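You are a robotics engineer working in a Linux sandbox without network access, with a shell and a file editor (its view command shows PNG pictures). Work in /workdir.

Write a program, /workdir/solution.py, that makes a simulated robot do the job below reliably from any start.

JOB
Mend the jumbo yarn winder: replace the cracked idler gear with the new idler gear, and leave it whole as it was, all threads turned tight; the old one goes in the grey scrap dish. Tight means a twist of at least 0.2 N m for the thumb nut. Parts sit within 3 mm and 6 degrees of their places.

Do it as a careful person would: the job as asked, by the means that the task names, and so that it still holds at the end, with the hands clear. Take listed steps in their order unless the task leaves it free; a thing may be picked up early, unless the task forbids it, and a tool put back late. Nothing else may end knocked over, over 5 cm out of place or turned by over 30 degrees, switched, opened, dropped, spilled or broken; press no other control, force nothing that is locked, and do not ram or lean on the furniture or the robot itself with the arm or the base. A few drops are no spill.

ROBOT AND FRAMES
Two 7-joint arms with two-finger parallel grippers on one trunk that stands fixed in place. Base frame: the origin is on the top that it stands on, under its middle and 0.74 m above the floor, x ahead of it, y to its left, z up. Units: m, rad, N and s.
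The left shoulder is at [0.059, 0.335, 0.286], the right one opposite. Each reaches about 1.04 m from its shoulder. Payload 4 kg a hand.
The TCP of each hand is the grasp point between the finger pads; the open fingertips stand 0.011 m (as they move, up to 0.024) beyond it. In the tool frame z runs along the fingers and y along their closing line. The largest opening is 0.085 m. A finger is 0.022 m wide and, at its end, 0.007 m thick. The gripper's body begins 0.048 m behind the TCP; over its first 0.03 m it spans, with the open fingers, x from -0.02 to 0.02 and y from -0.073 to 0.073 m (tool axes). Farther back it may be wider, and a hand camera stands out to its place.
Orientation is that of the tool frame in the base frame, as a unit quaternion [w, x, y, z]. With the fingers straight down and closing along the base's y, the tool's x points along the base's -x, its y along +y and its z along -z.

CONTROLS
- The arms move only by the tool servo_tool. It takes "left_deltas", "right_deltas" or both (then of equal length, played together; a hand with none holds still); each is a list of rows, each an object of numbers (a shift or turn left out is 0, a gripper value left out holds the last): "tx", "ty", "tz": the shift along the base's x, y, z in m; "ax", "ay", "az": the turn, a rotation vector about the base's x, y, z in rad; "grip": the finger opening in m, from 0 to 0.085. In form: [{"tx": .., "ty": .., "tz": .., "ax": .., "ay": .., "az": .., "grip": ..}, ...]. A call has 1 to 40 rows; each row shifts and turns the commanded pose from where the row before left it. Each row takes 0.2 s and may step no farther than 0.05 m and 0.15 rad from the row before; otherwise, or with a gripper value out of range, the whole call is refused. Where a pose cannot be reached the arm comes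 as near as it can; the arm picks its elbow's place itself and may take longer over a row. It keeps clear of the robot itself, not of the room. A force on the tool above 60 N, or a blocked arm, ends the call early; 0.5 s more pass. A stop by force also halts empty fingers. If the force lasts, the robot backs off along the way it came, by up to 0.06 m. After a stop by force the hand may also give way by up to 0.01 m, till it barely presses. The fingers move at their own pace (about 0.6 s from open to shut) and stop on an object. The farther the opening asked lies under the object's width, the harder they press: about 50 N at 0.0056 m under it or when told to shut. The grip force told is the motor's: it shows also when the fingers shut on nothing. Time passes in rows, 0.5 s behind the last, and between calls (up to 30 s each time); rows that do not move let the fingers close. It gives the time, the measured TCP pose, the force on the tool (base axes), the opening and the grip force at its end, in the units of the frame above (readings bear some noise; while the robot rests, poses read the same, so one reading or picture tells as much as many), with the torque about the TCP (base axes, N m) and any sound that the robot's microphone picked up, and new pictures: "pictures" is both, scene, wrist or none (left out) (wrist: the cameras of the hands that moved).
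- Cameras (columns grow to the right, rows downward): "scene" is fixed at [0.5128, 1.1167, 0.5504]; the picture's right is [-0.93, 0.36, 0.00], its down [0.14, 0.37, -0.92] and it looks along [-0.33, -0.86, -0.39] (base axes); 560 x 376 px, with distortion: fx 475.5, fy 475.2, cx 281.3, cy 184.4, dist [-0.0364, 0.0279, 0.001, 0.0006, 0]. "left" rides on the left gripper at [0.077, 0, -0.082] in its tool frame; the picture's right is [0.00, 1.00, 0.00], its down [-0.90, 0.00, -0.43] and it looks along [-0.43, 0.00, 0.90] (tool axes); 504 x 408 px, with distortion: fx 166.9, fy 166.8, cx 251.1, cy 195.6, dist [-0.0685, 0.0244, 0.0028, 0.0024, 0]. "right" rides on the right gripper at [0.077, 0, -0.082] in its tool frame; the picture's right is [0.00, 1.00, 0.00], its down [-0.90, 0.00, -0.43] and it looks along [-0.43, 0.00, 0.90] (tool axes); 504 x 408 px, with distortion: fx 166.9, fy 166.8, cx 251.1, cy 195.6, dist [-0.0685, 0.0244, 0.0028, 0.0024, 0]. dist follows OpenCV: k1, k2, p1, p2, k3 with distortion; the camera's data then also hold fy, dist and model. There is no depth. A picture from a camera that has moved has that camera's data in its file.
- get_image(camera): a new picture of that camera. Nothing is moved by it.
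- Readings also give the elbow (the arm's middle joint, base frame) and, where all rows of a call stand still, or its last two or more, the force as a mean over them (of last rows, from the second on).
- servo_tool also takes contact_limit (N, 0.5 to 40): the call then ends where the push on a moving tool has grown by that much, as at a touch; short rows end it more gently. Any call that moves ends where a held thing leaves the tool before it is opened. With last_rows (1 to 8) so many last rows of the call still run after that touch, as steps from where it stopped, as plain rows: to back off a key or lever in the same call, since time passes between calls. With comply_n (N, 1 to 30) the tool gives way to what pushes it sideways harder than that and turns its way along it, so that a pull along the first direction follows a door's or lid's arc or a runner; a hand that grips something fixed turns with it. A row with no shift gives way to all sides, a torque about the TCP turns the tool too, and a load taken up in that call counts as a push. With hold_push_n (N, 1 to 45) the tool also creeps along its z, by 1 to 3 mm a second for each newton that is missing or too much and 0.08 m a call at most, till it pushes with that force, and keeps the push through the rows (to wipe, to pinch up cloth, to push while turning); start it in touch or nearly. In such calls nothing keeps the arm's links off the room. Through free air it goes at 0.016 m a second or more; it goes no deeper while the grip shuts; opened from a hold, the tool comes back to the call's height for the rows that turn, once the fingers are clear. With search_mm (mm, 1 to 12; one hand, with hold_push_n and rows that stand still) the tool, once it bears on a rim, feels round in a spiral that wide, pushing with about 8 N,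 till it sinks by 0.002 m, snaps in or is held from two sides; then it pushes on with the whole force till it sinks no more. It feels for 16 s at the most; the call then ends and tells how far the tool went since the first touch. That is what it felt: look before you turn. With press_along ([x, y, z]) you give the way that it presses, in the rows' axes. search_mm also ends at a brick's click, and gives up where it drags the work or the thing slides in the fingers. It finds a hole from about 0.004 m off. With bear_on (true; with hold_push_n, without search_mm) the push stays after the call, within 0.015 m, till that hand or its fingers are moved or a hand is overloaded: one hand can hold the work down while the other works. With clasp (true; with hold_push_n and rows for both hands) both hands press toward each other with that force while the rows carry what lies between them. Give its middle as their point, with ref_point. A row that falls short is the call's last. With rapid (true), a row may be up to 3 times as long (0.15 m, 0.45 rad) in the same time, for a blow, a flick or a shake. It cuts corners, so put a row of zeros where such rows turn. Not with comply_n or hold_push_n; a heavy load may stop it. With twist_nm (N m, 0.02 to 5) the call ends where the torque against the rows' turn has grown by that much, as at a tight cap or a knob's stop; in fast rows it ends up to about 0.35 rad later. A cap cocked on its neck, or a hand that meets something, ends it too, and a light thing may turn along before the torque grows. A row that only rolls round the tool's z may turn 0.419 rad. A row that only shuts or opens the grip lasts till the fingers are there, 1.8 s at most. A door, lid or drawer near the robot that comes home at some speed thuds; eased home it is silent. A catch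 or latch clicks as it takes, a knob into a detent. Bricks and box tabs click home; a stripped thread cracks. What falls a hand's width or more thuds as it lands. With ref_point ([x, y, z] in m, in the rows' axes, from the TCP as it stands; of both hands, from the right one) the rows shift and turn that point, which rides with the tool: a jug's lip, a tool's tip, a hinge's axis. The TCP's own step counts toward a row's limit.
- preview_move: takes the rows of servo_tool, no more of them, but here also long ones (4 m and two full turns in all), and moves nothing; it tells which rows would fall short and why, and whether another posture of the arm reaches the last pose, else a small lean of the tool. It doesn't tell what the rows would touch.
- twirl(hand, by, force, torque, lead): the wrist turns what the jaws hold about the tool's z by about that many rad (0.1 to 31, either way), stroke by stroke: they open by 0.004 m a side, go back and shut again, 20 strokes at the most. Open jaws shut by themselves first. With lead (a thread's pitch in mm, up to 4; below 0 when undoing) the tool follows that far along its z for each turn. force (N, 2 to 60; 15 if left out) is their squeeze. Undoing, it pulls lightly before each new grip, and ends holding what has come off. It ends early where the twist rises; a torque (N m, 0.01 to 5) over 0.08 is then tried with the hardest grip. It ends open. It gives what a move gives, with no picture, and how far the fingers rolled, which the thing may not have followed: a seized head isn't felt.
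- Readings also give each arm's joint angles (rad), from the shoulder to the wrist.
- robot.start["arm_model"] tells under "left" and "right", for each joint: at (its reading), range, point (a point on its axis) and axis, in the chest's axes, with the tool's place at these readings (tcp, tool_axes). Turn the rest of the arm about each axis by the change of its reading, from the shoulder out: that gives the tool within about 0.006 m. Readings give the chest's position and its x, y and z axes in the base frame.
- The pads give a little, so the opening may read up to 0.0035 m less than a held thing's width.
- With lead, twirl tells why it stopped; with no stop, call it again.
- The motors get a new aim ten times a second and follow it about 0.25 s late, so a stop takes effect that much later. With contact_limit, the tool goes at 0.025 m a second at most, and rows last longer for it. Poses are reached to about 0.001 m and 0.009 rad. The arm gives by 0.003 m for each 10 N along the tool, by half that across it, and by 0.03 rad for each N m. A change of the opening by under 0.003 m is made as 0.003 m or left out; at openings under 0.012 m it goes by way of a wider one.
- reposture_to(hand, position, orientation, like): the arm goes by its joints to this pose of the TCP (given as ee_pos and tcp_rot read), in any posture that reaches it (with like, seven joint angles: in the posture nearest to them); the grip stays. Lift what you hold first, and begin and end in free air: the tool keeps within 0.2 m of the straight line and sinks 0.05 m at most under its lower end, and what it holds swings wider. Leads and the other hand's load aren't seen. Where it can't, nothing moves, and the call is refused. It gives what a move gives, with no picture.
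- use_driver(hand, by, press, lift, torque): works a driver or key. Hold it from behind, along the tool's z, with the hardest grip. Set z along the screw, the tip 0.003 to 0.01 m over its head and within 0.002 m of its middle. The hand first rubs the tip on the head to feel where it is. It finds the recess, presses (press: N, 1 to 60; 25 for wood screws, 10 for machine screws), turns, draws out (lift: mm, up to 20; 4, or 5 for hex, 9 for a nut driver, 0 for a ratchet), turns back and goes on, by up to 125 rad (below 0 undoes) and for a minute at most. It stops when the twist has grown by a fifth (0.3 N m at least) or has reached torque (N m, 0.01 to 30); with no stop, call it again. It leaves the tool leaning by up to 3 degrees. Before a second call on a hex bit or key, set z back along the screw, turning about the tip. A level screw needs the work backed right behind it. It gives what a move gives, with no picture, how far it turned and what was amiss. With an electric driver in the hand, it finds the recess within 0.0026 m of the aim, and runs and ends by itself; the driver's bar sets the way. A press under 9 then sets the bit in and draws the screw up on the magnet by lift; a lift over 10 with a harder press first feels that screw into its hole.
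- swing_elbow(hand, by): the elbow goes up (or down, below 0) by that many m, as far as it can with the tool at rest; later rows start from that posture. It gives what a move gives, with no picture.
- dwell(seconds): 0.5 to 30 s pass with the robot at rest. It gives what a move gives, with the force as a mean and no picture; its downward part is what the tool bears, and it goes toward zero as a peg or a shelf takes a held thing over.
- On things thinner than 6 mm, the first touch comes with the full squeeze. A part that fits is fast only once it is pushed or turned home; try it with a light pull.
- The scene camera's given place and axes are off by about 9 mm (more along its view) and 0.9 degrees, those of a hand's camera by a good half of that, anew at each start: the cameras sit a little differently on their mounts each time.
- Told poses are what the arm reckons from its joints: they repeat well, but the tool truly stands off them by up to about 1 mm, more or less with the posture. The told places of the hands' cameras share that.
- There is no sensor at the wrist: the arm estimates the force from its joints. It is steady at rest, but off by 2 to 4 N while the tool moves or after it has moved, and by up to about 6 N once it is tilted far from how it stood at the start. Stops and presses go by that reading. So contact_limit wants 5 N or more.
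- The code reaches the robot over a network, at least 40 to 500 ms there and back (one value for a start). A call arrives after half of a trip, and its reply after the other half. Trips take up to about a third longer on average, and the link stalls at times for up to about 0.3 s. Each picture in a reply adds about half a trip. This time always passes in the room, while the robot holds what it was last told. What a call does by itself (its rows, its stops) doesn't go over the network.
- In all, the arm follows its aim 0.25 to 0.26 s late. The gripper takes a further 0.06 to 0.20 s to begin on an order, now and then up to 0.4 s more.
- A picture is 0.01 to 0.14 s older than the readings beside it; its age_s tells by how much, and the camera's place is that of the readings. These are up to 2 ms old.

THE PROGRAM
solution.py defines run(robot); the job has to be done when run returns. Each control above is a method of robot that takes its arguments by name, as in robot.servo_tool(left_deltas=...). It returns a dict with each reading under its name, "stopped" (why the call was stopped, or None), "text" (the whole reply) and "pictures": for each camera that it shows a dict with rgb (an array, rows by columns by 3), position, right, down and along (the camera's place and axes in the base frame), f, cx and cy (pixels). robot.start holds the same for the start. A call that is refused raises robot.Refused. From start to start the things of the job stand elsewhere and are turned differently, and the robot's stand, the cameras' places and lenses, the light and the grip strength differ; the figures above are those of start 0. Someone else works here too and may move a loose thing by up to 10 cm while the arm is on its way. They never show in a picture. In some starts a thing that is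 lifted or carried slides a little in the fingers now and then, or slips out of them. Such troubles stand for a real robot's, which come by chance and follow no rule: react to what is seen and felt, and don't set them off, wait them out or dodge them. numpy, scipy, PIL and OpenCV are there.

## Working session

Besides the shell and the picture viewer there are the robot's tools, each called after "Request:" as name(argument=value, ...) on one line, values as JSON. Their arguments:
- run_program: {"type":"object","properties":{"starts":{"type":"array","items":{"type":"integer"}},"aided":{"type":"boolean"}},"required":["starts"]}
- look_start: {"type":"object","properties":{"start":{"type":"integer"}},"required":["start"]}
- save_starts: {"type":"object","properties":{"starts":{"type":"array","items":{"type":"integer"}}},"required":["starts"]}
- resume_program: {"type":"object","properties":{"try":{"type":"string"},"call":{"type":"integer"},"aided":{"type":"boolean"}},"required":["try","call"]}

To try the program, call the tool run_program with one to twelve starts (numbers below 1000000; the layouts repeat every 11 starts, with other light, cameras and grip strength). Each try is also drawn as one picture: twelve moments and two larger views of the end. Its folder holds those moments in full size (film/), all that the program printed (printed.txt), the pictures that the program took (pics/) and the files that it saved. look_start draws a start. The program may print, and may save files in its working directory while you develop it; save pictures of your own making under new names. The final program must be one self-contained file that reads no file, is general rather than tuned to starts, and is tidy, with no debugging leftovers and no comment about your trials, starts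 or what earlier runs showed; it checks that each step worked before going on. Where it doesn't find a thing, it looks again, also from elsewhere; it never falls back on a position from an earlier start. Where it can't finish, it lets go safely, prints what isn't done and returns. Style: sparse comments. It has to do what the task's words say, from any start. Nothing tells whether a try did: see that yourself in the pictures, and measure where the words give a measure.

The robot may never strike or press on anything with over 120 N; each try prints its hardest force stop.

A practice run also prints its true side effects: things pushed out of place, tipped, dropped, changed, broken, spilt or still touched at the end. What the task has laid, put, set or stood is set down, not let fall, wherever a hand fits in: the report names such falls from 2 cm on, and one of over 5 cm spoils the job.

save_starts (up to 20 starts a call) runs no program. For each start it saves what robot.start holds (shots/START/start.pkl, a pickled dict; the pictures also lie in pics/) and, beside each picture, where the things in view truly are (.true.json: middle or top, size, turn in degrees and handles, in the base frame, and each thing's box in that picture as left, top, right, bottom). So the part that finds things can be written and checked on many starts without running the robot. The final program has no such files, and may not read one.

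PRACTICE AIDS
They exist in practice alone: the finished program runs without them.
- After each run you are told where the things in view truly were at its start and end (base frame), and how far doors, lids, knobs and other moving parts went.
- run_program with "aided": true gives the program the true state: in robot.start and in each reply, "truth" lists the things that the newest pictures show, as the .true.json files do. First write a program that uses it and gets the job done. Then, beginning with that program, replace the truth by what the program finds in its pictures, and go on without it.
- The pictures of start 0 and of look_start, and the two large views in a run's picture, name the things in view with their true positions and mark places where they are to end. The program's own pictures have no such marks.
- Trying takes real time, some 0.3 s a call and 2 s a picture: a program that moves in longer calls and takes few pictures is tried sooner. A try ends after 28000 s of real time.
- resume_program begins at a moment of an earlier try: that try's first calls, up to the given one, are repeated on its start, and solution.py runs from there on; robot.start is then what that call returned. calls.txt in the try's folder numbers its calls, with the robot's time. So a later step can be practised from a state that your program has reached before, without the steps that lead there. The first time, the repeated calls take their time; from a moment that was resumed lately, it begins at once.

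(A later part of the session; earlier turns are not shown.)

```bash
cd /workdir && cat src/e_job.py
```

```text
# ---------------------------------------------------------------- the job

HIGH, HOVER, OFF_TRUNK, SURE = 0.31, 0.065, 0.17, 0.82
STROKE, THREAD_PITCH, TIGHT = 5.0, 0.001, 0.2
ADVANCE = THREAD_PITCH * STROKE / (2 * np.pi)
PADS = flat(z=0.015)
ASIDE = [(0, 0, 0), (0, 0, 0), (1, 0, 0), (-1, 0, 0), (0, 1, 0), (0, -1, 0)]
SPIRAL = [0.45 * np.sqrt(k) * heading(2.4 * k) for k in (0, 0, *range(2, 14))]
LANDING_TILTS = np.radians(np.outer((0, 3, 6, 9, 12, 15, 90, 95, 100, 105, 170, 180), (1, -1))).ravel()


def waist_grasps(part, waist, width):
    """Tool poses in a part's frame that close across a waist from above, with how well the pads cover it."""
    up, line = part.T[2, :3], np.linspace(-0.004, 0.004, 5)
    level = np.arctan2(*(up @ waist[:3, :3])[1::-1])
    for spin in level + np.arange(24) * np.pi / 12 if part.is_round and waist[2, 2] > 0.5 else (0, np.pi):
        frame = waist @ flat(yaw=spin)
        x, y, z = up @ frame[:3, :3]
        for pitch in np.arctan2(x, z) + np.radians(np.arange(-55, 56, 5)) if abs(y) < 0.6 else ():
            G = frame @ pose(turn=(0, pitch, 0)) @ UPSIDE_DOWN
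            for side, depth in product(np.linspace(-0.008, 0.008, 5), (0.0, 0.002, 0.004, 0.007, 0.012)):
                inside = np.minimum(0.011 - np.abs(line * np.sin(pitch) + side), depth + line * np.cos(pitch)).clip(0)
                yield G @ pose((side, 0, depth - fingertip(width))), np.mean(inside / (inside + 0.003))


def landing(part, G, body):
    """The price and the pose of the best way to set a part down from the grasp G: upright, or else on its side."""
    spins = Rotation.from_rotvec(np.outer(LANDING_TILTS, G[:3, 1] if abs(G[2, 1]) < 0.5 else G[:3, 0]))
    ups = spins.as_matrix()[:, 2]
    lows, leans = (part.cloud @ ups.T).min(0), np.arccos(np.clip(-ups @ G[:3, 2], -1, 1))
    prices = (np.abs(LANDING_TILTS) + 0.5 * leans ** 2 + 20 * np.maximum(leans - 1.05, 0)
              + 200 * np.maximum(lows + 0.001 - (apply(G, body) @ ups.T).min(0), 0))
    k = prices.argmin()
    return prices[k], pose((*-spins[k].apply(part.middle)[:2], -lows[k]), spins[k].as_rotvec())


class Job:
    def __init__(self, robot):
        self.robot = robot
        self.arms = [Arm(robot, hand) for hand in ('left', 'right')]
        self.first_views = [View(robot.start['pictures']['scene'], np.zeros(6))] + [a.first_view for a in self.arms]
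        self.arm, self.bench = None, Bench([np.zeros(3), *(arm.shoulder for arm in self.arms)])
        self.frame, self.dish = Thing('frame', FRAME), Thing('scrap dish', DISH, folds=4)
        self.crank, self.spindle = Thing('crank', CRANK, folds=30), Thing('spindle', SPINDLE, folds=10)
        self.head, self.nuts, self.bridge = winding_head(), [thumb_nut(seat) for seat in NUT_SEATS], gear_bridge()
        self.old, self.new = idler_gear('cracked gear', 'yellow'), idler_gear('new gear', 'green')
        self.parts = [self.head, *self.nuts, self.bridge, self.old, self.new]
        for part in self.parts:
            part.seated = part is not self.new
        self.held, self.hold, self.width, self.slid = None, None, None, False
        self.lost, self.scrapped, self.tight = None, False, set()
        self.surveyed = self.measured = self.inspected = False

    def things(self, *but):
        return [thing for thing in (self.frame, self.crank, self.spindle, self.dish, *self.parts)
                if thing.T is not None and thing not in (self.lost, *but)]

    # ---- moving

    def move(self, *targets, **options):
        arrived = self.arm.move(*targets, **options)
        if self.held:
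            self.held.T = self.arm.T @ self.hold
            if self.arm.opening < self.width - 0.008 or 'left the' in (self.arm.stopped or ''):
                self.arm.grip(self.width + 0.006)
                self.lose(self.held)
        return arrived

    def lose(self, part):
        self.held, self.lost, part.seated = None, part, False
        raise Anew

    def lifts(self, poses, grip):
        """How far each tool pose has to rise to clear what stands there, and the arm's own fold."""
        body = hand_cloud(max(self.arm.opening, grip or 0))
        if self.held:
            body = np.vstack([body, apply(self.hold, self.held.cloud)])
        terrain = self.bench.terrain(self.things(self.held), 0.015)
        clearances = np.array([self.bench.clearance(terrain, apply(T, body)) for T in poses])
        folds = self.arm.fold(np.array([apply(T, WRIST) for T in poses]))
        return np.maximum((0.012 if self.held else 0.025) - clearances, folds)

    def ways(self):
        load = apply(self.hold, self.held.cloud)
        return Ways(self.arm, self.bench, self.things(self.held), load, hand_cloud(self.width))

    def path(self, goal, grip):
        route = self.arm.route(goal, self.ways().track(goal) if self.held else None)
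        levels, lifts = np.array([T[2, 3] for T in route]), self.lifts(route, grip)
        needed = levels + (lifts if self.held else np.maximum(lifts, 0))
        needed[[0, -1]] = np.maximum(needed, levels)[[0, -1]]
        steps = np.abs(np.subtract.outer(*[np.arange(len(route))] * 2))
        heights = (needed - 0.03 * np.maximum(steps - 1, 0)).max(1)
        poses = [raised(T, lift) for T, lift in zip(route, heights - levels)]
        return [self.arm.leaned(T, T[:3, 3]) for T in (poses[0], *poses, poses[-1])] + [goal]

    def rise(self, height):
        poses = [raised(self.arm.aim, lift) for lift in np.linspace(0, max(0, height - self.arm.aim[2, 3]), 8)]
        self.move(*[self.arm.leaned(T, T[:3, 3]) for T in poses], step=0.045)

    def gets_to(self, goal, grip=None):
        """Go to goal over whatever stands in the way; false if the arm does not arrive."""
        for again in (False, True):
            self.check_hold()
            if again and self.held:
                self.sight()
            if self.arm.wound_up() and (again or not self.held):
                self.rise(0.36)
                self.arm.unwind()
            poses, body = self.path(goal, grip), apply(goal, hand_cloud(self.arm.opening))
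            wary = again or self.bench.clearance(self.bench.clutter, body, table=False) < 0
            for k in range(0, len(poses), 14):
                arrived = self.move(*poses[k:k + 14], step=0.04, grip=grip, **({'contact_limit': 15} if wary else {}))
                if self.arm.stopped:
                    break
                self.check_hold()
                self.arm.keep_elbow_up()
            if arrived:
                return True
        return False

    def travel(self, goal, grip=None):
        if not self.gets_to(goal, grip):
            raise Failed('the arm does not get where it should')

    def ease(self, goal, step=0.004, limit=8):
        """A guarded move; gives by how much it ended short of goal."""
        self.move(goal, step=step, contact_limit=limit)
        return apart(self.arm.T, goal)

    def let_go(self):
        self.held = None
        self.arm.grip(self.width + 0.012)
        self.move(raised(self.arm.aim, 0.02), raised(self.arm.aim, HOVER), step=0.01)

    # ---- finding things

    def look_down(self, point, height, twist=None, aside=0.04):
        """A picture with the camera that high and that far aside of point."""
        arm, grip = self.arm, None if self.held else OPEN
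        yaw = arm.bearing(point) + (np.clip(arm.twist_now(), -2.4, 2.4) if twist is None else twist)
        T = upright(*(np.r_[point[:2], height] + (aside - 0.077) * heading(yaw)), yaw)
        T[:2, 3] *= max(1, OFF_TRUNK / norm(T[:2, 3]))
        T = raised(T, max(0, self.lifts([T], grip)[0]))
        self.gets_to(arm.leaned(T, T[:3, 3]), grip)
        return arm.look()

    def look_round(self, T, height, spread, aside=0.04):
        """Four pictures from all sides, and from places along the x of T."""
        first = np.sign(self.arm.twist_now()) or 1
        return [self.look_down(apply(T, (x * spread, 0, 0)), height, first * twist, aside)
                for x, twist in ((0, 2.35), (-1, 0.8), (1, -0.8), (0, -2.35))]

    def find_winder(self):
        views, best = self.first_views, (0.0, None)
        for bearing in (None, 0.0, 0.8, 1.5):
            if bearing is not None:
                for arm in self.arms:
                    outward = bearing * np.sign(arm.shoulder[1])
                    arm.move(*arm.route(upright(*(arm.shoulder + 0.35 * heading(outward))[:2], 0.42, outward)))
                views = [arm.look() for arm in self.arms]
            for spot in patches(views, 'white', 0.055, [0.035], (0.3, 0), 0.9)[:12]:
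                guesses = turns(spot, 1, np.pi / 18, inv(CRANK_SEAT))
                best = best_of([best, search(SKETCH, views, guesses, span=0.024, gap=4)])
            if best[0] > 0.35:
                break
        if best[0] < 0.2:
            raise Failed('the winder was not found')
        return best[1]

    def calibrate(self, views):
        """Fit the winder's place and the hand camera's mount together."""
        rigid = [self.frame, self.crank] + [part for part in (self.bridge, *self.nuts) if part.seated]
        riders = [self.spindle] + [part for part in self.parts if part.seated and part not in rigid]
        before = self.frame.T
        if fit(rigid, views, (0.01, 0.01, 0, 0, 0, 0.05), self.things(*rigid), calibrate=True) < 0.4:
            raise Failed('the winder does not look as it should')
        for thing in riders:
            thing.T = self.frame.T @ inv(before) @ thing.T

    def phase(self, wheel, views):
        """Measure how a wheel is turned on its pin."""
        yaws = np.linspace(-np.pi, np.pi, max(8, 64 // wheel.folds), endpoint=False) / wheel.folds
        others = self.things(wheel)
        best = search(wheel.shape, views, [wheel.T @ flat(yaw=yaw) for yaw in yaws], others, span=0.001, gap=1.5)[1]
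        if best is not None:
            trial = wheel.at(best)
            fit([trial], views, ON_SEAT, others, (2, 1.5, 1.5))
            wheel.T = wheel.T @ flat(yaw=yaw_of(inv(wheel.T) @ trial.T))

    def survey(self):
        guess = self.find_winder()
        self.arm, idle = sorted(self.arms, key=lambda arm: norm(guess[:3, 3] - arm.shoulder))
        outward = np.sign(idle.shoulder[1]) * np.pi / 3
        aside = (idle.shoulder + 0.3 * heading(outward))[:2]
        idle.move(*idle.route(upright(*aside, 0.45, outward + np.clip(idle.twist_now(), -2, 2))), step=0.045)
        self.bench.clutter[:] = Bench.TALLEST
        views = self.look_round(guess, HIGH, 0.08)
        nearby = [guess @ flat(yaw=yaw) for yaw in np.radians(np.arange(-12, 13, 3))]
        sketch = Thing('winder', SKETCH, search(SKETCH, views, nearby, span=0.024, gap=4)[1])
        if sketch.T is None:
            raise Failed('the winder was not found')
        fit([sketch], views, (0.01, 0.01, 0, 0, 0, 0.05), reaches=(10, 8, 6, 4, 3), calibrate=True)
        self.frame.T, self.crank.T, self.spindle.T = sketch.T, sketch.T @ CRANK_SEAT, sketch.T @ SPINDLE_SEAT
        for part in (self.head, *self.nuts, self.bridge, self.old):
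            part.T = sketch.T @ part.seat
        self.phase(self.crank, views)
        self.calibrate(views)
        for thing in (self.new, self.dish):
            self.spot(thing, views, guess[:3, 3], 0.6)
        self.bench.survey(views + self.first_views[1:], self.things())
        for thing in (self.new, self.dish):
            if thing.T is None:
                hints = [T[:3, 3] for seen in (views, *([view] for view in self.first_views))
                         for score, T in self.sightings(thing, seen, guess[:3, 3], 0.6)[:2] if score > 0.4]
                self.bench.survey([self.hunt(thing, guess[:3, 3], hints)], self.things())
        self.note_head(views)
        self.surveyed = True

    def sightings(self, thing, views, centre, span):
        """The poses in which a thing may stand on the table about centre, each after its worth; the best first."""
        others, ring, found = self.things(thing), drum(thing.radius + 0.012, 0, 0)[None], [(0.0, None)]
        spots = patches(views, thing.paint, min(thing.radius, 0.05), [thing.height / 2], centre, span, others)[:6]
        reach = max(0.012, thing.radius / 3)
        for spot in (centre, *spots):
            score, T = search(thing.shape, views, turns(spot, thing.folds, thing.fine_turn), others, reach, 2.5)
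            if score and self.arm.works_at(T[:3, 3]) and FRAME.distance(apply(inv(self.frame.T) @ T, [0.01 * UP])) > 0:
                slides = [T @ pose(1.6 * reach * np.array(way)) for way in ASIDE[1:]]
                score, T = search(thing.shape, views, slides, others, reach, 2.5)
                trial = thing.at(T)
                score += fit([trial], views, ON_TABLE, others)
                bare = painted(views, 'bare', apply(trial.T, ring), [trial, *others])
                found.append((score - max(0, 0.9 - np.nansum(bare) / (np.isfinite(bare).sum() + 1)), trial.T))
        return sorted(found, key=lambda option: -option[0])

    def spot(self, thing, views, centre, span):
        """Find a thing that stands on the table within span of centre, in these pictures."""
        score, T = self.sightings(thing, views, centre, span)[0]
        if score > SURE:
            thing.T = T
        return score > SURE

    def lookouts(self, about, height, hints=()):
        """Places and heights to look from, ever farther from where a thing is expected; high over unknown ground."""
        ring = [about + far * heading(way) for far in (0.15, 0.3) for way in np.arange(4) * np.pi / 2]
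        return [(point, height if self.bench.is_clear(point) else HIGH)
                for point in (*hints, about, *ring) if self.arm.works_at(point)]

    def hunt(self, thing, about, hints=()):
        """Look for a thing from above, from more places while it isn't found; gives the picture that shows it."""
        def look(point, height, twist):
            view = self.look_down(point, height, twist)
            return *self.sightings(thing, [view], point, 0.3)[0], view

        best = (0.0, None, None)
        for k, (point, height) in enumerate(self.lookouts(about, 0.2, hints)):
            twist = (0.0, 1.5, -1.5)[k % 3]
            score, T, _ = look(point, height, twist)
            if score > 0.5 and self.arm.works_at(T[:3, 3]):
                best = best_of([best, look(T[:3, 3], 0.2, wrap(twist + 1.5, 4.5))])
            if best[0] > SURE + 0.1 - 0.025 * k:
                thing.T = best[1]
                return best[2]
        raise Failed(f'the {thing.name} was not found')

    def locate(self, part):
        """Find a lost part, wherever and however it lies."""
        def look_round(point, height, spread, aside):
            views = self.look_round(flat(*point[:2]), height, spread, aside)
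            for view in views:
                view.single_out(part.paint, others)
            return views

        others, best = self.things(), (0.0, None, None)
        for round_, (point, height) in enumerate(self.lookouts(part.centre(), 0.25)):
            views = look_round(point, height, 0.04, 0.08)
< truncated lines 279-512 >
...t if the grasp allows."""
        part = self.held
        rest = landing(part, inv(self.hold), hand_cloud(self.width))[1]
        radius = min(norm(apply(rest, part.cloud)[:, :2], axis=1).max(), 0.065)
        refused = []
        while len(refused) < 4:
            T = self.free_spot(part, rest, radius, refused if len(refused) < 3 else [])
            spot = apply(T, part.middle) * (1, 1, 0)
            if (self.gets_to(raised(T @ inv(self.hold), 0.02))
                    and self.bench.is_bare(self.sight(), spot, radius + 0.01, self.things())):
                break
            refused.append(Thing('obstacle', Shape([(drum(radius + 0.01, 0, 0.03), 'plain')]), pose(spot)))
        self.set_down(T @ inv(self.hold))
        if tilt_of(rest) > 0.06:
            self.lose(part)
        part.T = flat(*part.T[:2, 3], 0, yaw_of(part.T))
        self.confirm(part)

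    def fetch(self, part):
        """Take a part in a grasp that suits its seat; from another, it has to be set down first."""
        if not self.suits_seat(part, self.pick(part)):
            raise Anew

    def put_aside(self, part):
        if part.seated and part in self.nuts:
            self.unscrew(part)
        else:
            self.pick(part)
        self.park()

    def sits(self, part, views, share):
        """Whether pictures show a part on its seat, by that share of its rim."""
        trial = part.at(part.T)
        return (fit([trial], views, (0.003, 0.003, 0.003, 0.05, 0.05, 0.1), self.things(part)) > share
                and apart(trial.T, self.frame.T @ part.seat) < 0.003 and tilt_of(trial.T) < 0.1)

    def is_on_seat(self, part):
        """Look whether a part that was lost over its seat has come down onto it."""
        seat = self.frame.T @ part.seat
        if norm((part.T - seat)[:2, 3]) > 0.005:
            return False
        views = self.look_round(seat, seat[2, 3] + part.height + 0.11, 0.0, 0.09)
        guesses = [raised(seat, lift) @ turn for lift in (0, 0.012)
                   for turn in turns((0, 0), part.folds, part.fine_turn / 2 if part.is_round else 2 * np.pi)]
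        part.T = ranked(part.shape, views, guesses, cube(0.0005, 3), self.things(), 1.5)[0][1]
        return apart(part.T, seat) < 0.003 and self.sits(part, views, 0.5)

    def recover(self):
        """Find the lost part, and note if it is where it belongs."""
        part, seat = self.lost, self.frame.T @ self.lost.seat
        self.rise(0.25)
        if not self.is_on_seat(part):
            self.locate(part)
        self.lost, off = None, inv(seat) @ part.T
        if norm(off[:3, 3]) < 0.003 and tilt_of(off) < 0.07 and (part.is_round or abs(yaw_of(off)) < 0.05):
            part.T, part.seated = seat @ flat(yaw=yaw_of(off) * part.is_round), True
        else:
            self.look_over(part.centre())

    def make_way(self, part):
        """Move what keeps the hand from a part: the nearest loose part, or else the topmost one on the winder.

        If no part is in the way, the hand may come closer to the clutter."""
        gaps = {other: norm((other.centre() - part.centre())[:2]) - other.radius for other in self.parts
                if other is not part and not (other is self.old and self.is_scrapped())}
        near = sorted((other for other in gaps if gaps[other] < 0.075), key=gaps.get)
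        movable = [other for other in near if not other.seated] or [other for other in gaps if other.seated]
        if near and not part.seated:
            self.put_aside(movable[0])
        elif not self.bench.trim():
            raise Hemmed(part)

    # ---- taking apart

    def note_head(self, views):
        """See which way the head leans: the spindle under it is turned the same way."""
        for twist in (0.8, 2.3, 1.5):
            views = views + [self.look_down(self.spindle.T[:3, 3], 0.23, side * twist, 0.11) for side in (-1, 1)]
            self.calibrate(views)
            self.phase(self.head, views)
            if self.sits(self.head, views, 0.45):
                break
        self.spindle.T = raised(self.head.T, -HEAD_SEAT[2, 3])

    def measure(self):
        views = self.look_round(self.frame.T, 0.14, 0.06)
        self.calibrate(views)
        for wheel in (self.crank, self.spindle, self.old):
            self.phase(wheel, views)
        self.measured = True

    def over_stud(self, nut, height, twist):
        stud = apply(self.frame.T @ nut.seat, (0, 0, height))
        return self.arm.leaned(upright(*(stud + nut.grasp), self.arm.bearing(stud) + twist), stud + 0.011 * UP)

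    def reach_round(self, nut, height, twist):
        goal = self.over_stud(nut, height, twist)
        self.travel(raised(goal, 0.03), nut.width + 0.012)
        if self.ease(goal) > 0.003:
            raise Failed('the hand does not get round a thumb nut')

    def grip_nut(self, nut, opening=0.0):
        self.arm.grip(opening)
        if self.arm.squeeze < 3 or abs(self.arm.opening - nut.width) > 0.003:
            self.arm.grip(nut.width + 0.012)
            self.lose(nut)

    def nut_lifts(self):
        """Whether the held nut follows a light pull."""
        low = self.arm.T[2, 3]
        self.ease(raised(self.arm.aim, 0.008), 0.001, 7.5)
        return self.arm.T[2, 3] - low > 0.002

    def unscrew(self, nut):
        arm, height = self.arm, 0.0
        self.tight.discard(nut)
        self.reach_round(nut, 0, -STROKE / 2)
        for stroke in range(16):
            self.grip_nut(nut)
            arm.roll(STROKE, ADVANCE)
            height = min(height + ADVANCE, 0.006)
            if stroke >= 6:
                self.held, self.hold, self.width = nut, inv(arm.T) @ raised(self.frame.T @ nut.seat, height), nut.width
                if self.nut_lifts():
                    nut.seated = False
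                    return self.take_hold(nut, self.hold)
                self.held = None
            arm.grip(nut.width + 0.009)
            arm.roll(-STROKE)
            self.move(self.over_stud(nut, height, -STROKE / 2))
        raise Failed('a thumb nut does not come off')

    def is_scrapped(self):
        if not self.scrapped:
            return False
        gear = apply(inv(self.dish.T) @ self.old.T, self.old.cloud)
        return np.abs(gear[:, :2]).max() < 0.055 and gear[:, 2].min() < 0.008

    def scrap(self):
        """Lay the cracked gear in the dish."""
        arm, gear = self.arm, self.old

        def over_dish():
            centre = self.dish.T[:3, 3] + DISH_FLOOR * UP
            T = flat(*centre, arm.bearing(centre) + twist - tool_yaw(inv(self.hold)))
            tool = arm.leaned(T @ inv(self.hold), centre)
            return raised(tool, centre[2] - apply(tool @ self.hold, gear.shape.corners)[:, 2].min())

        self.scrapped = False
        self.pick(gear)
        twist = np.clip(arm.twist_now(), -1, 1)
        for _ in range(4):
            self.travel(raised(over_dish(), 0.04))
            self.sight()
            if self.confirm_dish():
                break
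        self.set_down(over_dish())
        self.scrapped, gear.T = True, flat(*gear.T[:2, 3], DISH_FLOOR, yaw_of(gear.T))
        self.confirm_dish()
        self.confirm(gear)

    # ---- putting together

    def aim_at_seat(self, seat):
        """The tool pose that brings the held part to a seat (winder's frame), from one picture of both."""
        view = self.sight()
        if self.slid:
            raise Anew
        marks = [thing.at(thing.T) for thing in (self.frame, self.crank)]
        slack = (0.001, 0.001, 0.0005, 0.002, 0.002, 0.003)
        fit(marks, [view], slack, self.things(self.frame, self.crank), (3, 2, 1.5))
        return marks[0].T @ seat @ inv(self.hold)

    def insert(self, part, seat, tries):
        """Lower the held part onto its seat, trying again a little aside (mm) or turned (degrees) while it snags."""
        self.travel(raised(self.frame.T @ seat @ inv(self.hold), part.rise + 0.012))
        for x, y, yaw in tries:
            goal = self.aim_at_seat(seat @ flat(x / 1000, y / 1000, 0, np.radians(yaw)))
            self.move(raised(goal, part.rise + 0.005), raised(goal, part.rise + 0.002), step=0.002)
            self.ease(raised(goal, -0.002), 0.0015, 7)
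            if self.arm.T[2, 3] - goal[2, 3] < 0.002:
                part.T, part.seated = self.frame.T @ seat, True
                self.let_go()
                if not self.is_there(part, [self.arm.look()]):
                    self.lose(part)
                return
            self.move(raised(goal, part.rise + 0.008), step=0.004)
        raise Anew

    def fit_gear(self):
        """Put on the new gear, turned so that its teeth pass between those of both neighbours."""
        views, votes = [self.look_down(self.frame.T[:3, 3], 0.12)], 0
        for wheel, seat in ((self.crank, CRANK_SEAT), (self.spindle, SPINDLE_SEAT)):
            self.phase(wheel, views)
            votes += np.exp(-1j * wheel.folds * yaw_of(inv(self.frame.T @ seat) @ wheel.T))
        self.fetch(self.new)
        self.insert(self.new, GEAR_SEAT @ flat(yaw=np.angle(votes) / 13), ASIDE + [(0, 0, 7), (0, 0, -7)])

    def fit_bridge(self):
        self.fetch(self.bridge)
        self.insert(self.bridge, BRIDGE_SEAT, SPIRAL)

    def fit_head(self):
        self.phase(self.spindle, [self.look_down(self.spindle.T[:3, 3], 0.12, twist) for twist in (-0.8, 0.8)])
        self.fetch(self.head)
        seat = flat(*HEAD_SEAT[:3, 3], yaw_of(inv(self.frame.T) @ self.spindle.T))
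        self.insert(self.head, seat, [(0, 0, yaw) for yaw in (0, 4, -4, 8, -8, 18, -18, 36, -36)])

    def start_thread(self, nut):
        """Set the held nut on its stud and turn it till it resists a pull."""
        arm = self.arm
        nut_yaw = arm.bearing(apply(self.frame.T, nut.seat[:3, 3])) + STROKE / 2 - tool_yaw(inv(self.hold))
        seat = nut.seat @ flat(yaw=nut_yaw - yaw_of(self.frame.T))
        stud = apply(self.frame.T @ seat, (0, 0, 0.007))
        self.travel(raised(arm.leaned(self.frame.T @ raised(seat, 0.006) @ inv(self.hold), stud), 0.012))
        for x, y, _ in ASIDE:
            goal = arm.leaned(self.aim_at_seat(seat @ flat(x / 1000, y / 1000, 0.006)), stud)
            self.move(raised(goal, 0.005), step=0.002)
            self.ease(raised(goal, -0.004), 0.001, 6)
            arm.roll(-STROKE, -ADVANCE)
            if not self.nut_lifts():
                return
            arm.roll(STROKE)
        raise Anew

    def run_down(self, nut):
        """Turn a started nut down its thread with a light grip."""
        arm = self.arm
        self.held, nut.T, nut.seated = None, self.frame.T @ nut.seat, True
        for stroke in range(1, 8):
            arm.grip(nut.width + 0.009)
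            arm.roll(STROKE)
            self.move(self.over_stud(nut, max(0.006 - stroke * ADVANCE, 0.001), STROKE / 2))
            self.grip_nut(nut, nut.width - 0.002)
            arm.roll(-STROKE, -ADVANCE)
        arm.grip(nut.width + 0.012)
        self.move(raised(arm.aim, 0.03), step=0.01)

    def screw_on(self, nut):
        self.fetch(nut)
        self.start_thread(nut)
        self.run_down(nut)

    def tighten(self, nut):
        """Turn a nut on with the hardest grip till it is felt to bear the twist."""
        arm = self.arm
        for _ in range(10):
            self.reach_round(nut, 0.0005, STROKE / 4)
            self.grip_nut(nut)
            arm.roll(-STROKE / 2)
            loaded = arm.rolling_torque()
            arm.grip(nut.width + 0.012)
            twist = loaded - arm.rolling_torque()
            self.move(raised(arm.aim, 0.03), step=0.01)
            if twist > TIGHT:
                return self.tight.add(nut)
        raise Failed('a thumb nut does not get tight')

    def inspect(self):
        views = self.look_round(self.frame.T, 0.22, 0.0)
        for part in (self.new, self.bridge, *self.nuts, self.head):
            if not self.sits(part, views, 0.3):
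                raise Failed(f'the {part.name} does not sit as it should')
        self.look_down(self.dish.T[:3, 3], 0.15, 0.0)
        self.confirm_dish()
        self.confirm(self.old)
        self.inspected = self.is_scrapped()

    # ---- the steps

    def steps_left(self):
        """What remains to be done, in its order: each step's words, its action and what that acts on."""
        head, bridge, opened, mended = self.head, self.bridge, not self.old.seated, self.new.seated
        fallen = [part for part in self.parts if not part.seated and part in self.things(self.held)
                  and not part.stands() and not (part is self.old and self.is_scrapped())]
        steps = [(not self.held, 'set down what the hand holds', self.park),
                 (not self.lost, 'find the part that got away', self.recover),
                 *[(False, f'stand up the {part.name}', self.put_aside, part) for part in fallen],
                 (self.surveyed, 'find the winder, the new gear and the dish', self.survey),
                 (opened or not head.seated, 'take off the winding head', self.put_aside, head),
                 (self.measured, 'measure the winder', self.measure),
                 *[(opened or not nut.seated, 'take off a thumb nut', self.put_aside, nut) for nut in self.nuts],
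                 (opened or not bridge.seated, 'take off the gear bridge', self.put_aside, bridge),
                 (self.is_scrapped(), 'put the cracked gear in the dish', self.scrap),
                 (mended, 'put on the new gear', self.fit_gear),
                 (mended and bridge.seated, 'put back the gear bridge', self.fit_bridge),
                 *[(mended and nut.seated, 'put back a thumb nut', self.screw_on, nut) for nut in self.nuts],
                 *[(nut in self.tight, 'tighten a thumb nut', self.tighten, nut) for nut in self.nuts[::-1]],
                 (mended and head.seated, 'put back the winding head', self.fit_head),
                 (self.inspected, 'check the result', self.inspect)]
        return [step for done, *step in steps if not done]

    def attempt(self, action, *args):
        with suppress(Anew):
            try:
                action(*args)
            except Hemmed as trouble:
                self.make_way(trouble.part)

    def work(self):
        for _ in range(90):
            if not (steps := self.steps_left()):
                return
            self.attempt(*steps[0][1:])
        raise Failed('a part keeps slipping or does not go onto its seat')

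    def withdraw(self):
        with suppress(Failed, Anew, self.robot.Refused):
            if self.held:
                self.park()
        with suppress(Failed, self.robot.Refused):
            if self.arm and not self.held:
                self.arm.grip(max(self.arm.opening, 0.04))
                self.rise(HIGH)


def run(robot):
    job = Job(robot)
    try:
        job.work()
    except (Failed, robot.Refused) as reason:
        print(f'Stopped because {reason}. Not done:', '; '.join(step[0] for step in job.steps_left()))
    job.withdraw()
```

```bash
cd /workdir && sed -n 275,515p src/e_job.py
```

```text
        others, best = self.things(), (0.0, None, None)
        for round_, (point, height) in enumerate(self.lookouts(part.centre(), 0.25)):
            views = look_round(point, height, 0.04, 0.08)
            self.bench.survey(views, others)
            spots = patches(views, 'new', min(part.radius, 0.05), np.arange(0.01, 0.11, 0.015), point, 0.3)
            spots = [spot for spot in spots if self.bench.is_top(spot) and self.arm.works_at(spot)][:6]
            finds = [any_pose(part, views, spot, others) for spot in (*spots, np.r_[point[:2], 0.05])]
            for score, T in sorted(finds, key=lambda found: -found[0])[:2]:
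                spot = apply(T, part.middle)
                if score > 0.4 and best[0] < 0.75:
                    close = look_round(spot, spot[2] + part.size + 0.07, 0.0, 0.11)
                    best = best_of([best, (*any_pose(part, close, spot, others), close)])
            if best[0] > (0.62 if round_ else 0.7):
                _, part.T, close = best
                if part.stands():
                    part.T = flat(*part.T[:2, 3], 0, yaw_of(part.T))
                    self.is_there(part, close)
                return self.bench.survey(close, others + [part])
        raise Failed(f'the {part.name} was not found')

    def look_over(self, point):
        """See a spot from over the tall clutter beside it, to learn how near that really comes."""
        bench = self.bench
        offsets = (bench.grid - point)[(bench.clutter > 0.1) & (bench.room(bench.columns) > 0.1), :2]
        if len(near := offsets[norm(offsets, axis=1) < 0.14]):
            twist = wrap(np.arctan2(*near.mean(0)[::-1]) - self.arm.bearing(point))
            bench.survey([self.look_down(point, HIGH, np.clip(twist, -2.4, 2.4), 0.22)], self.things())

    def seen_at(self, thing, views):
        """The pose in which pictures show a thing, if that is about where it should be."""
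        trial = thing.at(thing.T)
        slack, reaches = (ON_SEAT, (3, 2, 1.5)) if thing.seated else (ON_TABLE, (6, 4, 3, 2, 1.5))
        share = fit([trial], views, slack, self.things(thing), reaches, pose(thing.T[:3, 3]))
        return trial.T if share > 0.38 and apart(trial.T, thing.T) < (0.006 if share < 0.75 else 0.015) else None

    def is_there(self, thing, views):
        if (T := self.seen_at(thing, views)) is not None:
            thing.T = T
        return T is not None

    def keep_track(self, view, but):
        """Note where the larger loose things are now, if a picture shows that they have been moved."""
        for thing in self.things(but, self.old, *self.nuts):
            if thing is self.dish or thing in self.parts and thing.stands():
                shown = view.sees(apply(thing.T, thing.shape.corners), self.things(thing)).mean() > 0.7
                if shown and self.seen_at(thing, [view]) is None:
                    self.spot(thing, [view], thing.T[:3, 3], 0.12)

    def confirm(self, part):
        """Look whether a loose part is where it should be."""
        view = self.arm.look()
        if not self.is_there(part, [view]) and not part.seated:
            self.lose(part)
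        self.keep_track(view, part)

    def confirm_dish(self):
        """Look whether the dish is where it should be; if it isn't, find it."""
        before = self.dish.T
        if not self.spot(self.dish, [self.arm.look()], before[:3, 3], 0.15):
            self.hunt(self.dish, before[:3, 3])
            return False
        return apart(self.dish.T, before) < 0.01

    def fit_held(self, view, hold, loose=False):
        """The held part's hold as fitted from a first guess, and the share of its rim that matches."""
        part = self.held
        trial, spin = part.at(view.tool @ hold), 0.1 if part.folds == 13 else 0.003
        slack = (0.004, 0.0007, 0.004, 0.005, 0.1, spin) if loose else (0.003, 0.0007, 0.0004, 0.003, 0.01, spin)
        share = fit([trial], [view], slack, self.things(part), (3, 2, 1.5, 1.5), view.tool @ PADS)
        return inv(view.tool) @ trial.T, share

    def sight(self):
        """Measure the held part in the fingers, and notice if it has slid there; gives the picture."""
        part, view, before = self.held, self.arm.look(), self.hold
        rim = view.outline(part.shape, view.tool @ before)[0]

        def drift(hold):
            now, then = (view.project(apply(view.tool @ T, rim)) for T in (hold, before))
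            return norm(now - then, axis=1).mean()

        self.hold, share = self.fit_held(view, before)
        drop, swing = (0.046, 48) if part is self.head else (0.013, 24)
        guesses = [view.tool @ PADS @ pose(turn=(0, np.radians(pitch), 0)) @ flat(z=z) @ inv(PADS) @ before
                   for z in np.arange(-0.003, drop, 0.003) for pitch in range(-swing, swing + 1, 6)]
        guess = search(part.shape, [view], guesses, self.things(part), span=0.005, gap=1.5)[1]
        if guess is not None:
            hold, loose_share = self.fit_held(view, inv(view.tool) @ guess, loose=True)
            if loose_share > share + 0.15 and drift(hold) > 3:
                self.hold = hold
        self.slid |= drift(self.hold) > 1.4 or abs(self.arm.opening - self.width) > 0.00025
        part.T = view.tool @ self.hold
        return view

    def check_hold(self):
        """If the opening has changed, the held part may hang anyhow: measure it before going on."""
        if self.held and abs(self.arm.opening - self.width) > 0.00065:
            self.sight()
            self.width = self.arm.opening
            raise Anew

    # ---- picking and placing

    def grasps(self, part):
        """The tool's poses in the part's frame, each side's from upright to ever more leaning."""
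        for yaw in (np.pi, 0):
            yield [upright(*part.grasp, yaw) @ pose((0, 0, 0.024), (0, lean, 0)) @ flat(z=-0.024 - 0.011 * abs(lean))
                   for lean in sorted(np.radians(np.arange(-40, 41)), key=abs)]

    def suits_seat(self, part, G):
        if norm(G[:3, 3] - part.grasp) > 0.004 or lean_of(G) > (0.01 if part in self.nuts else 0.1):
            return False
        tool = self.frame.T @ part.seat @ G
        return part in self.nuts or (self.arm.reaches(tool) and abs(self.arm.twist(tool)) < 2.65)

    def plan_grasp(self, part, missed):
        """The best way to take a part: the tool's pose in the part's frame, and the width between the fingers."""
        if not part.seated and (len(missed) > 1 or not part.stands()):
            return self.plan_rescue(part, missed)
        arm, body, options = self.arm, hand_cloud(part.width + 0.014), []
        terrains = [self.bench.terrain(self.things(part), margin) for margin in (0.005, 0.02)]
        for k in range(1 if part.seated else part.folds):
            T = part.T @ flat(yaw=2 * np.pi * k / part.folds)
            for side, leanings in enumerate(self.grasps(part)):
                usable = [G for G in leanings if arm.reaches(T @ G)]
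                fitting = next((G for G in usable if self.suits_seat(part, G)), None)
                for G in usable[:1] if fitting is None else [fitting]:
                    twist = arm.twist(T @ G)
                    clearance, room = (self.bench.clearance(terrain, apply(T @ G, body), False) for terrain in terrains)
                    cost = (2 * (fitting is None) + 3 * lean_of(G) + 0.5 * side + 20 * max(0, abs(twist) - 2.65)
                            + 0.1 * abs(twist - 2.2 * (part in self.nuts)) - 5 * min(room, 0))
                    if part.seated or clearance > 0.002:
                        options.append((cost, T, G))
        if not options:
            return self.plan_rescue(part, missed)
        _, part.T, G = min(options, key=lambda option: option[0])
        return G, part.width

    def plan_rescue(self, part, missed):
        """The grasp from which a part that lies anyhow can be set down most nearly upright, unlike those missed."""
        terrain, options = self.bench.terrain(self.things(), 0.0025, zoom=4), []
        for waist, width in part.waists:
            body = hand_cloud(width + 0.014) + (fingertip(width) - fingertip(width + 0.014)) * UP
            for G, cover in waist_grasps(part, waist, width):
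                tool = part.T @ G
                if cover > 0.15 and (clearance := self.bench.clearance(terrain, apply(tool, body))) > 0.0008:
                    cost = (landing(part, G, body)[0] + 0.5 * lean_of(tool) ** 2 + self.arm.strain(tool)
                            + 2 * abs(tool[2, 1]) - 1.5 * cover - 50 * min(clearance, 0.004)
                            + sum(max(0, 1 - norm(rotvec(inv(T) @ tool)) - 20 * apart(T, tool)) for T in missed))
                    options.append((cost, G, width))
        cost, G, width = min(options, key=lambda option: option[0], default=(np.inf, None, None))
        if np.isinf(cost):
            raise Hemmed(part)
        return G, width

    def take_hold(self, part, hold):
        self.held, self.hold, self.width, self.slid = part, hold, self.arm.opening, False
        self.hold = self.fit_held(self.arm.look(), hold)[0]

    def comes_free(self, part):
        """Lift the held part off what it rests on; if it doesn't come, lower the hand again."""
        low, seat = self.arm.aim, self.frame.T @ part.seat
        on_winder = part.seated or apply(part.T, part.cloud)[:, 2].min() > 0.01
        if any(self.ease(raised(low, part.rise + 0.005 if on_winder else 0.01), 0.003, 20) < 0.003 for _ in range(2)):
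            part.seated = False
            return True
        self.ease(low)
        self.held = None
        if part in self.nuts and apart(part.T, seat) < 0.008:  # it has caught the thread
            self.let_go()
            self.reach_round(part, 0.005, -STROKE / 2)
            self.run_down(part)
            raise Anew
        return False

    def pick(self, part):
        """Take a part and lift it free; gives the grasp."""
        missed = []
        while len(missed) < 6:
            G, width = self.plan_grasp(part, missed)
            opening = width + (0.026 if part is self.head and lean_of(G) < 0.2 else 0.014)
            missed.append(part.T @ G)
            if not self.gets_to(raised(part.T @ G, HOVER), opening):
                continue
            self.confirm(part)
            if self.move(raised(part.T @ G, 0.04)) and self.ease(part.T @ G) < 0.002:
                self.arm.grip(0)
                if abs(self.arm.opening - width) < 0.003:
                    self.take_hold(part, inv(G))
                    if self.comes_free(part):
                        return G
                self.arm.grip(opening)
            self.move(raised(self.arm.aim, HOVER), step=0.01)
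        raise Hemmed(part)

    def free_spot(self, part, rest, radius, refused):
        """A bare place on the table for the held part: in easy reach, by a short, low way, and far from the edges."""
        arm, bench, others = self.arm, self.bench, self.things(part) + refused
        tops = np.maximum(bench.heights(others), bench.clutter)
        loose = bench.heights([thing for thing in (self.dish, *self.parts) if thing in others and not thing.seated])
        margins = ((~bench.top, 0.05), (tops > 0, 0.025), (tops > 0.1, 0.06),
                   (loose > 0, 0.09 if part is self.head else 0.045))
        lack = sum(np.maximum(0, radius + margin - bench.room(blocked)) for blocked, margin in margins)
        out, home = (norm((bench.grid - end)[..., :2], axis=-1) for end in (arm.shoulder, self.frame.T[:3, 3]))
        spare = np.minimum(bench.room(~bench.top), 0.25) + np.minimum(bench.room(bench.clutter > 0.1), 0.18)
        cost = 20 * (lack + np.maximum(0, np.abs(out - 0.44) - 0.19)) + home - spare
        cost[~bench.top | (tops > 0) | (bench.grid[..., 0] < 0.05)] = np.inf
        terrain, body, ways, options = bench.terrain(others, 0.01), hand_cloud(self.width + 0.02), self.ways(), []
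        for _ in range(50):
            k = np.unravel_index(cost.argmin(), cost.shape)
            spot, price = bench.grid[k], cost[k]
            cost[norm(bench.grid - spot, axis=-1) < 0.03] = np.inf
            for twist in np.linspace(-2.4, 2.4, 13):
                T = flat(*spot, arm.bearing(spot) + twist - tool_yaw(rest @ inv(self.hold))) @ rest
                tools = [T @ inv(self.hold)]
                if tilt_of(rest) > 1:  # it is to be taken again from the far side
                    tools.append(turned(tools[0], np.pi * UP, spot))
                squeeze = max(0.02 - bench.clearance(terrain, apply(tool, body), table=False) for tool in tools)
                strain = sum(map(arm.strain, tools))
                options.append((price + 20 * max(0, squeeze) + strain + 0.15 * ways.price(tools[0]), T))
        cost, T = min(options, key=lambda option: option[0])
        if np.isinf(cost):
            raise Failed('there is no room on the table')
        return T

    def set_down(self, goal):
        """Lower the held part till it bears, and open the hand."""
        self.move(raised(goal, 0.02), step=0.015)
        self.ease(raised(goal, -0.008), 0.002, 6)
        if self.arm.T[2, 3] - goal[2, 3] > 0.003:
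            self.ease(raised(goal, -0.008), 0.002, 8)
        part, perched = self.held, self.arm.T[2, 3] - goal[2, 3] > 0.006
        self.let_go()
        if perched:
            self.lose(part)

    def park(self):
        """Set the held part on the table, upright if the grasp allows."""
        part = self.held
        rest = landing(part, inv(self.hold), hand_cloud(self.width))[1]
        radius = min(norm(apply(rest, part.cloud)[:, :2], axis=1).max(), 0.065)
```

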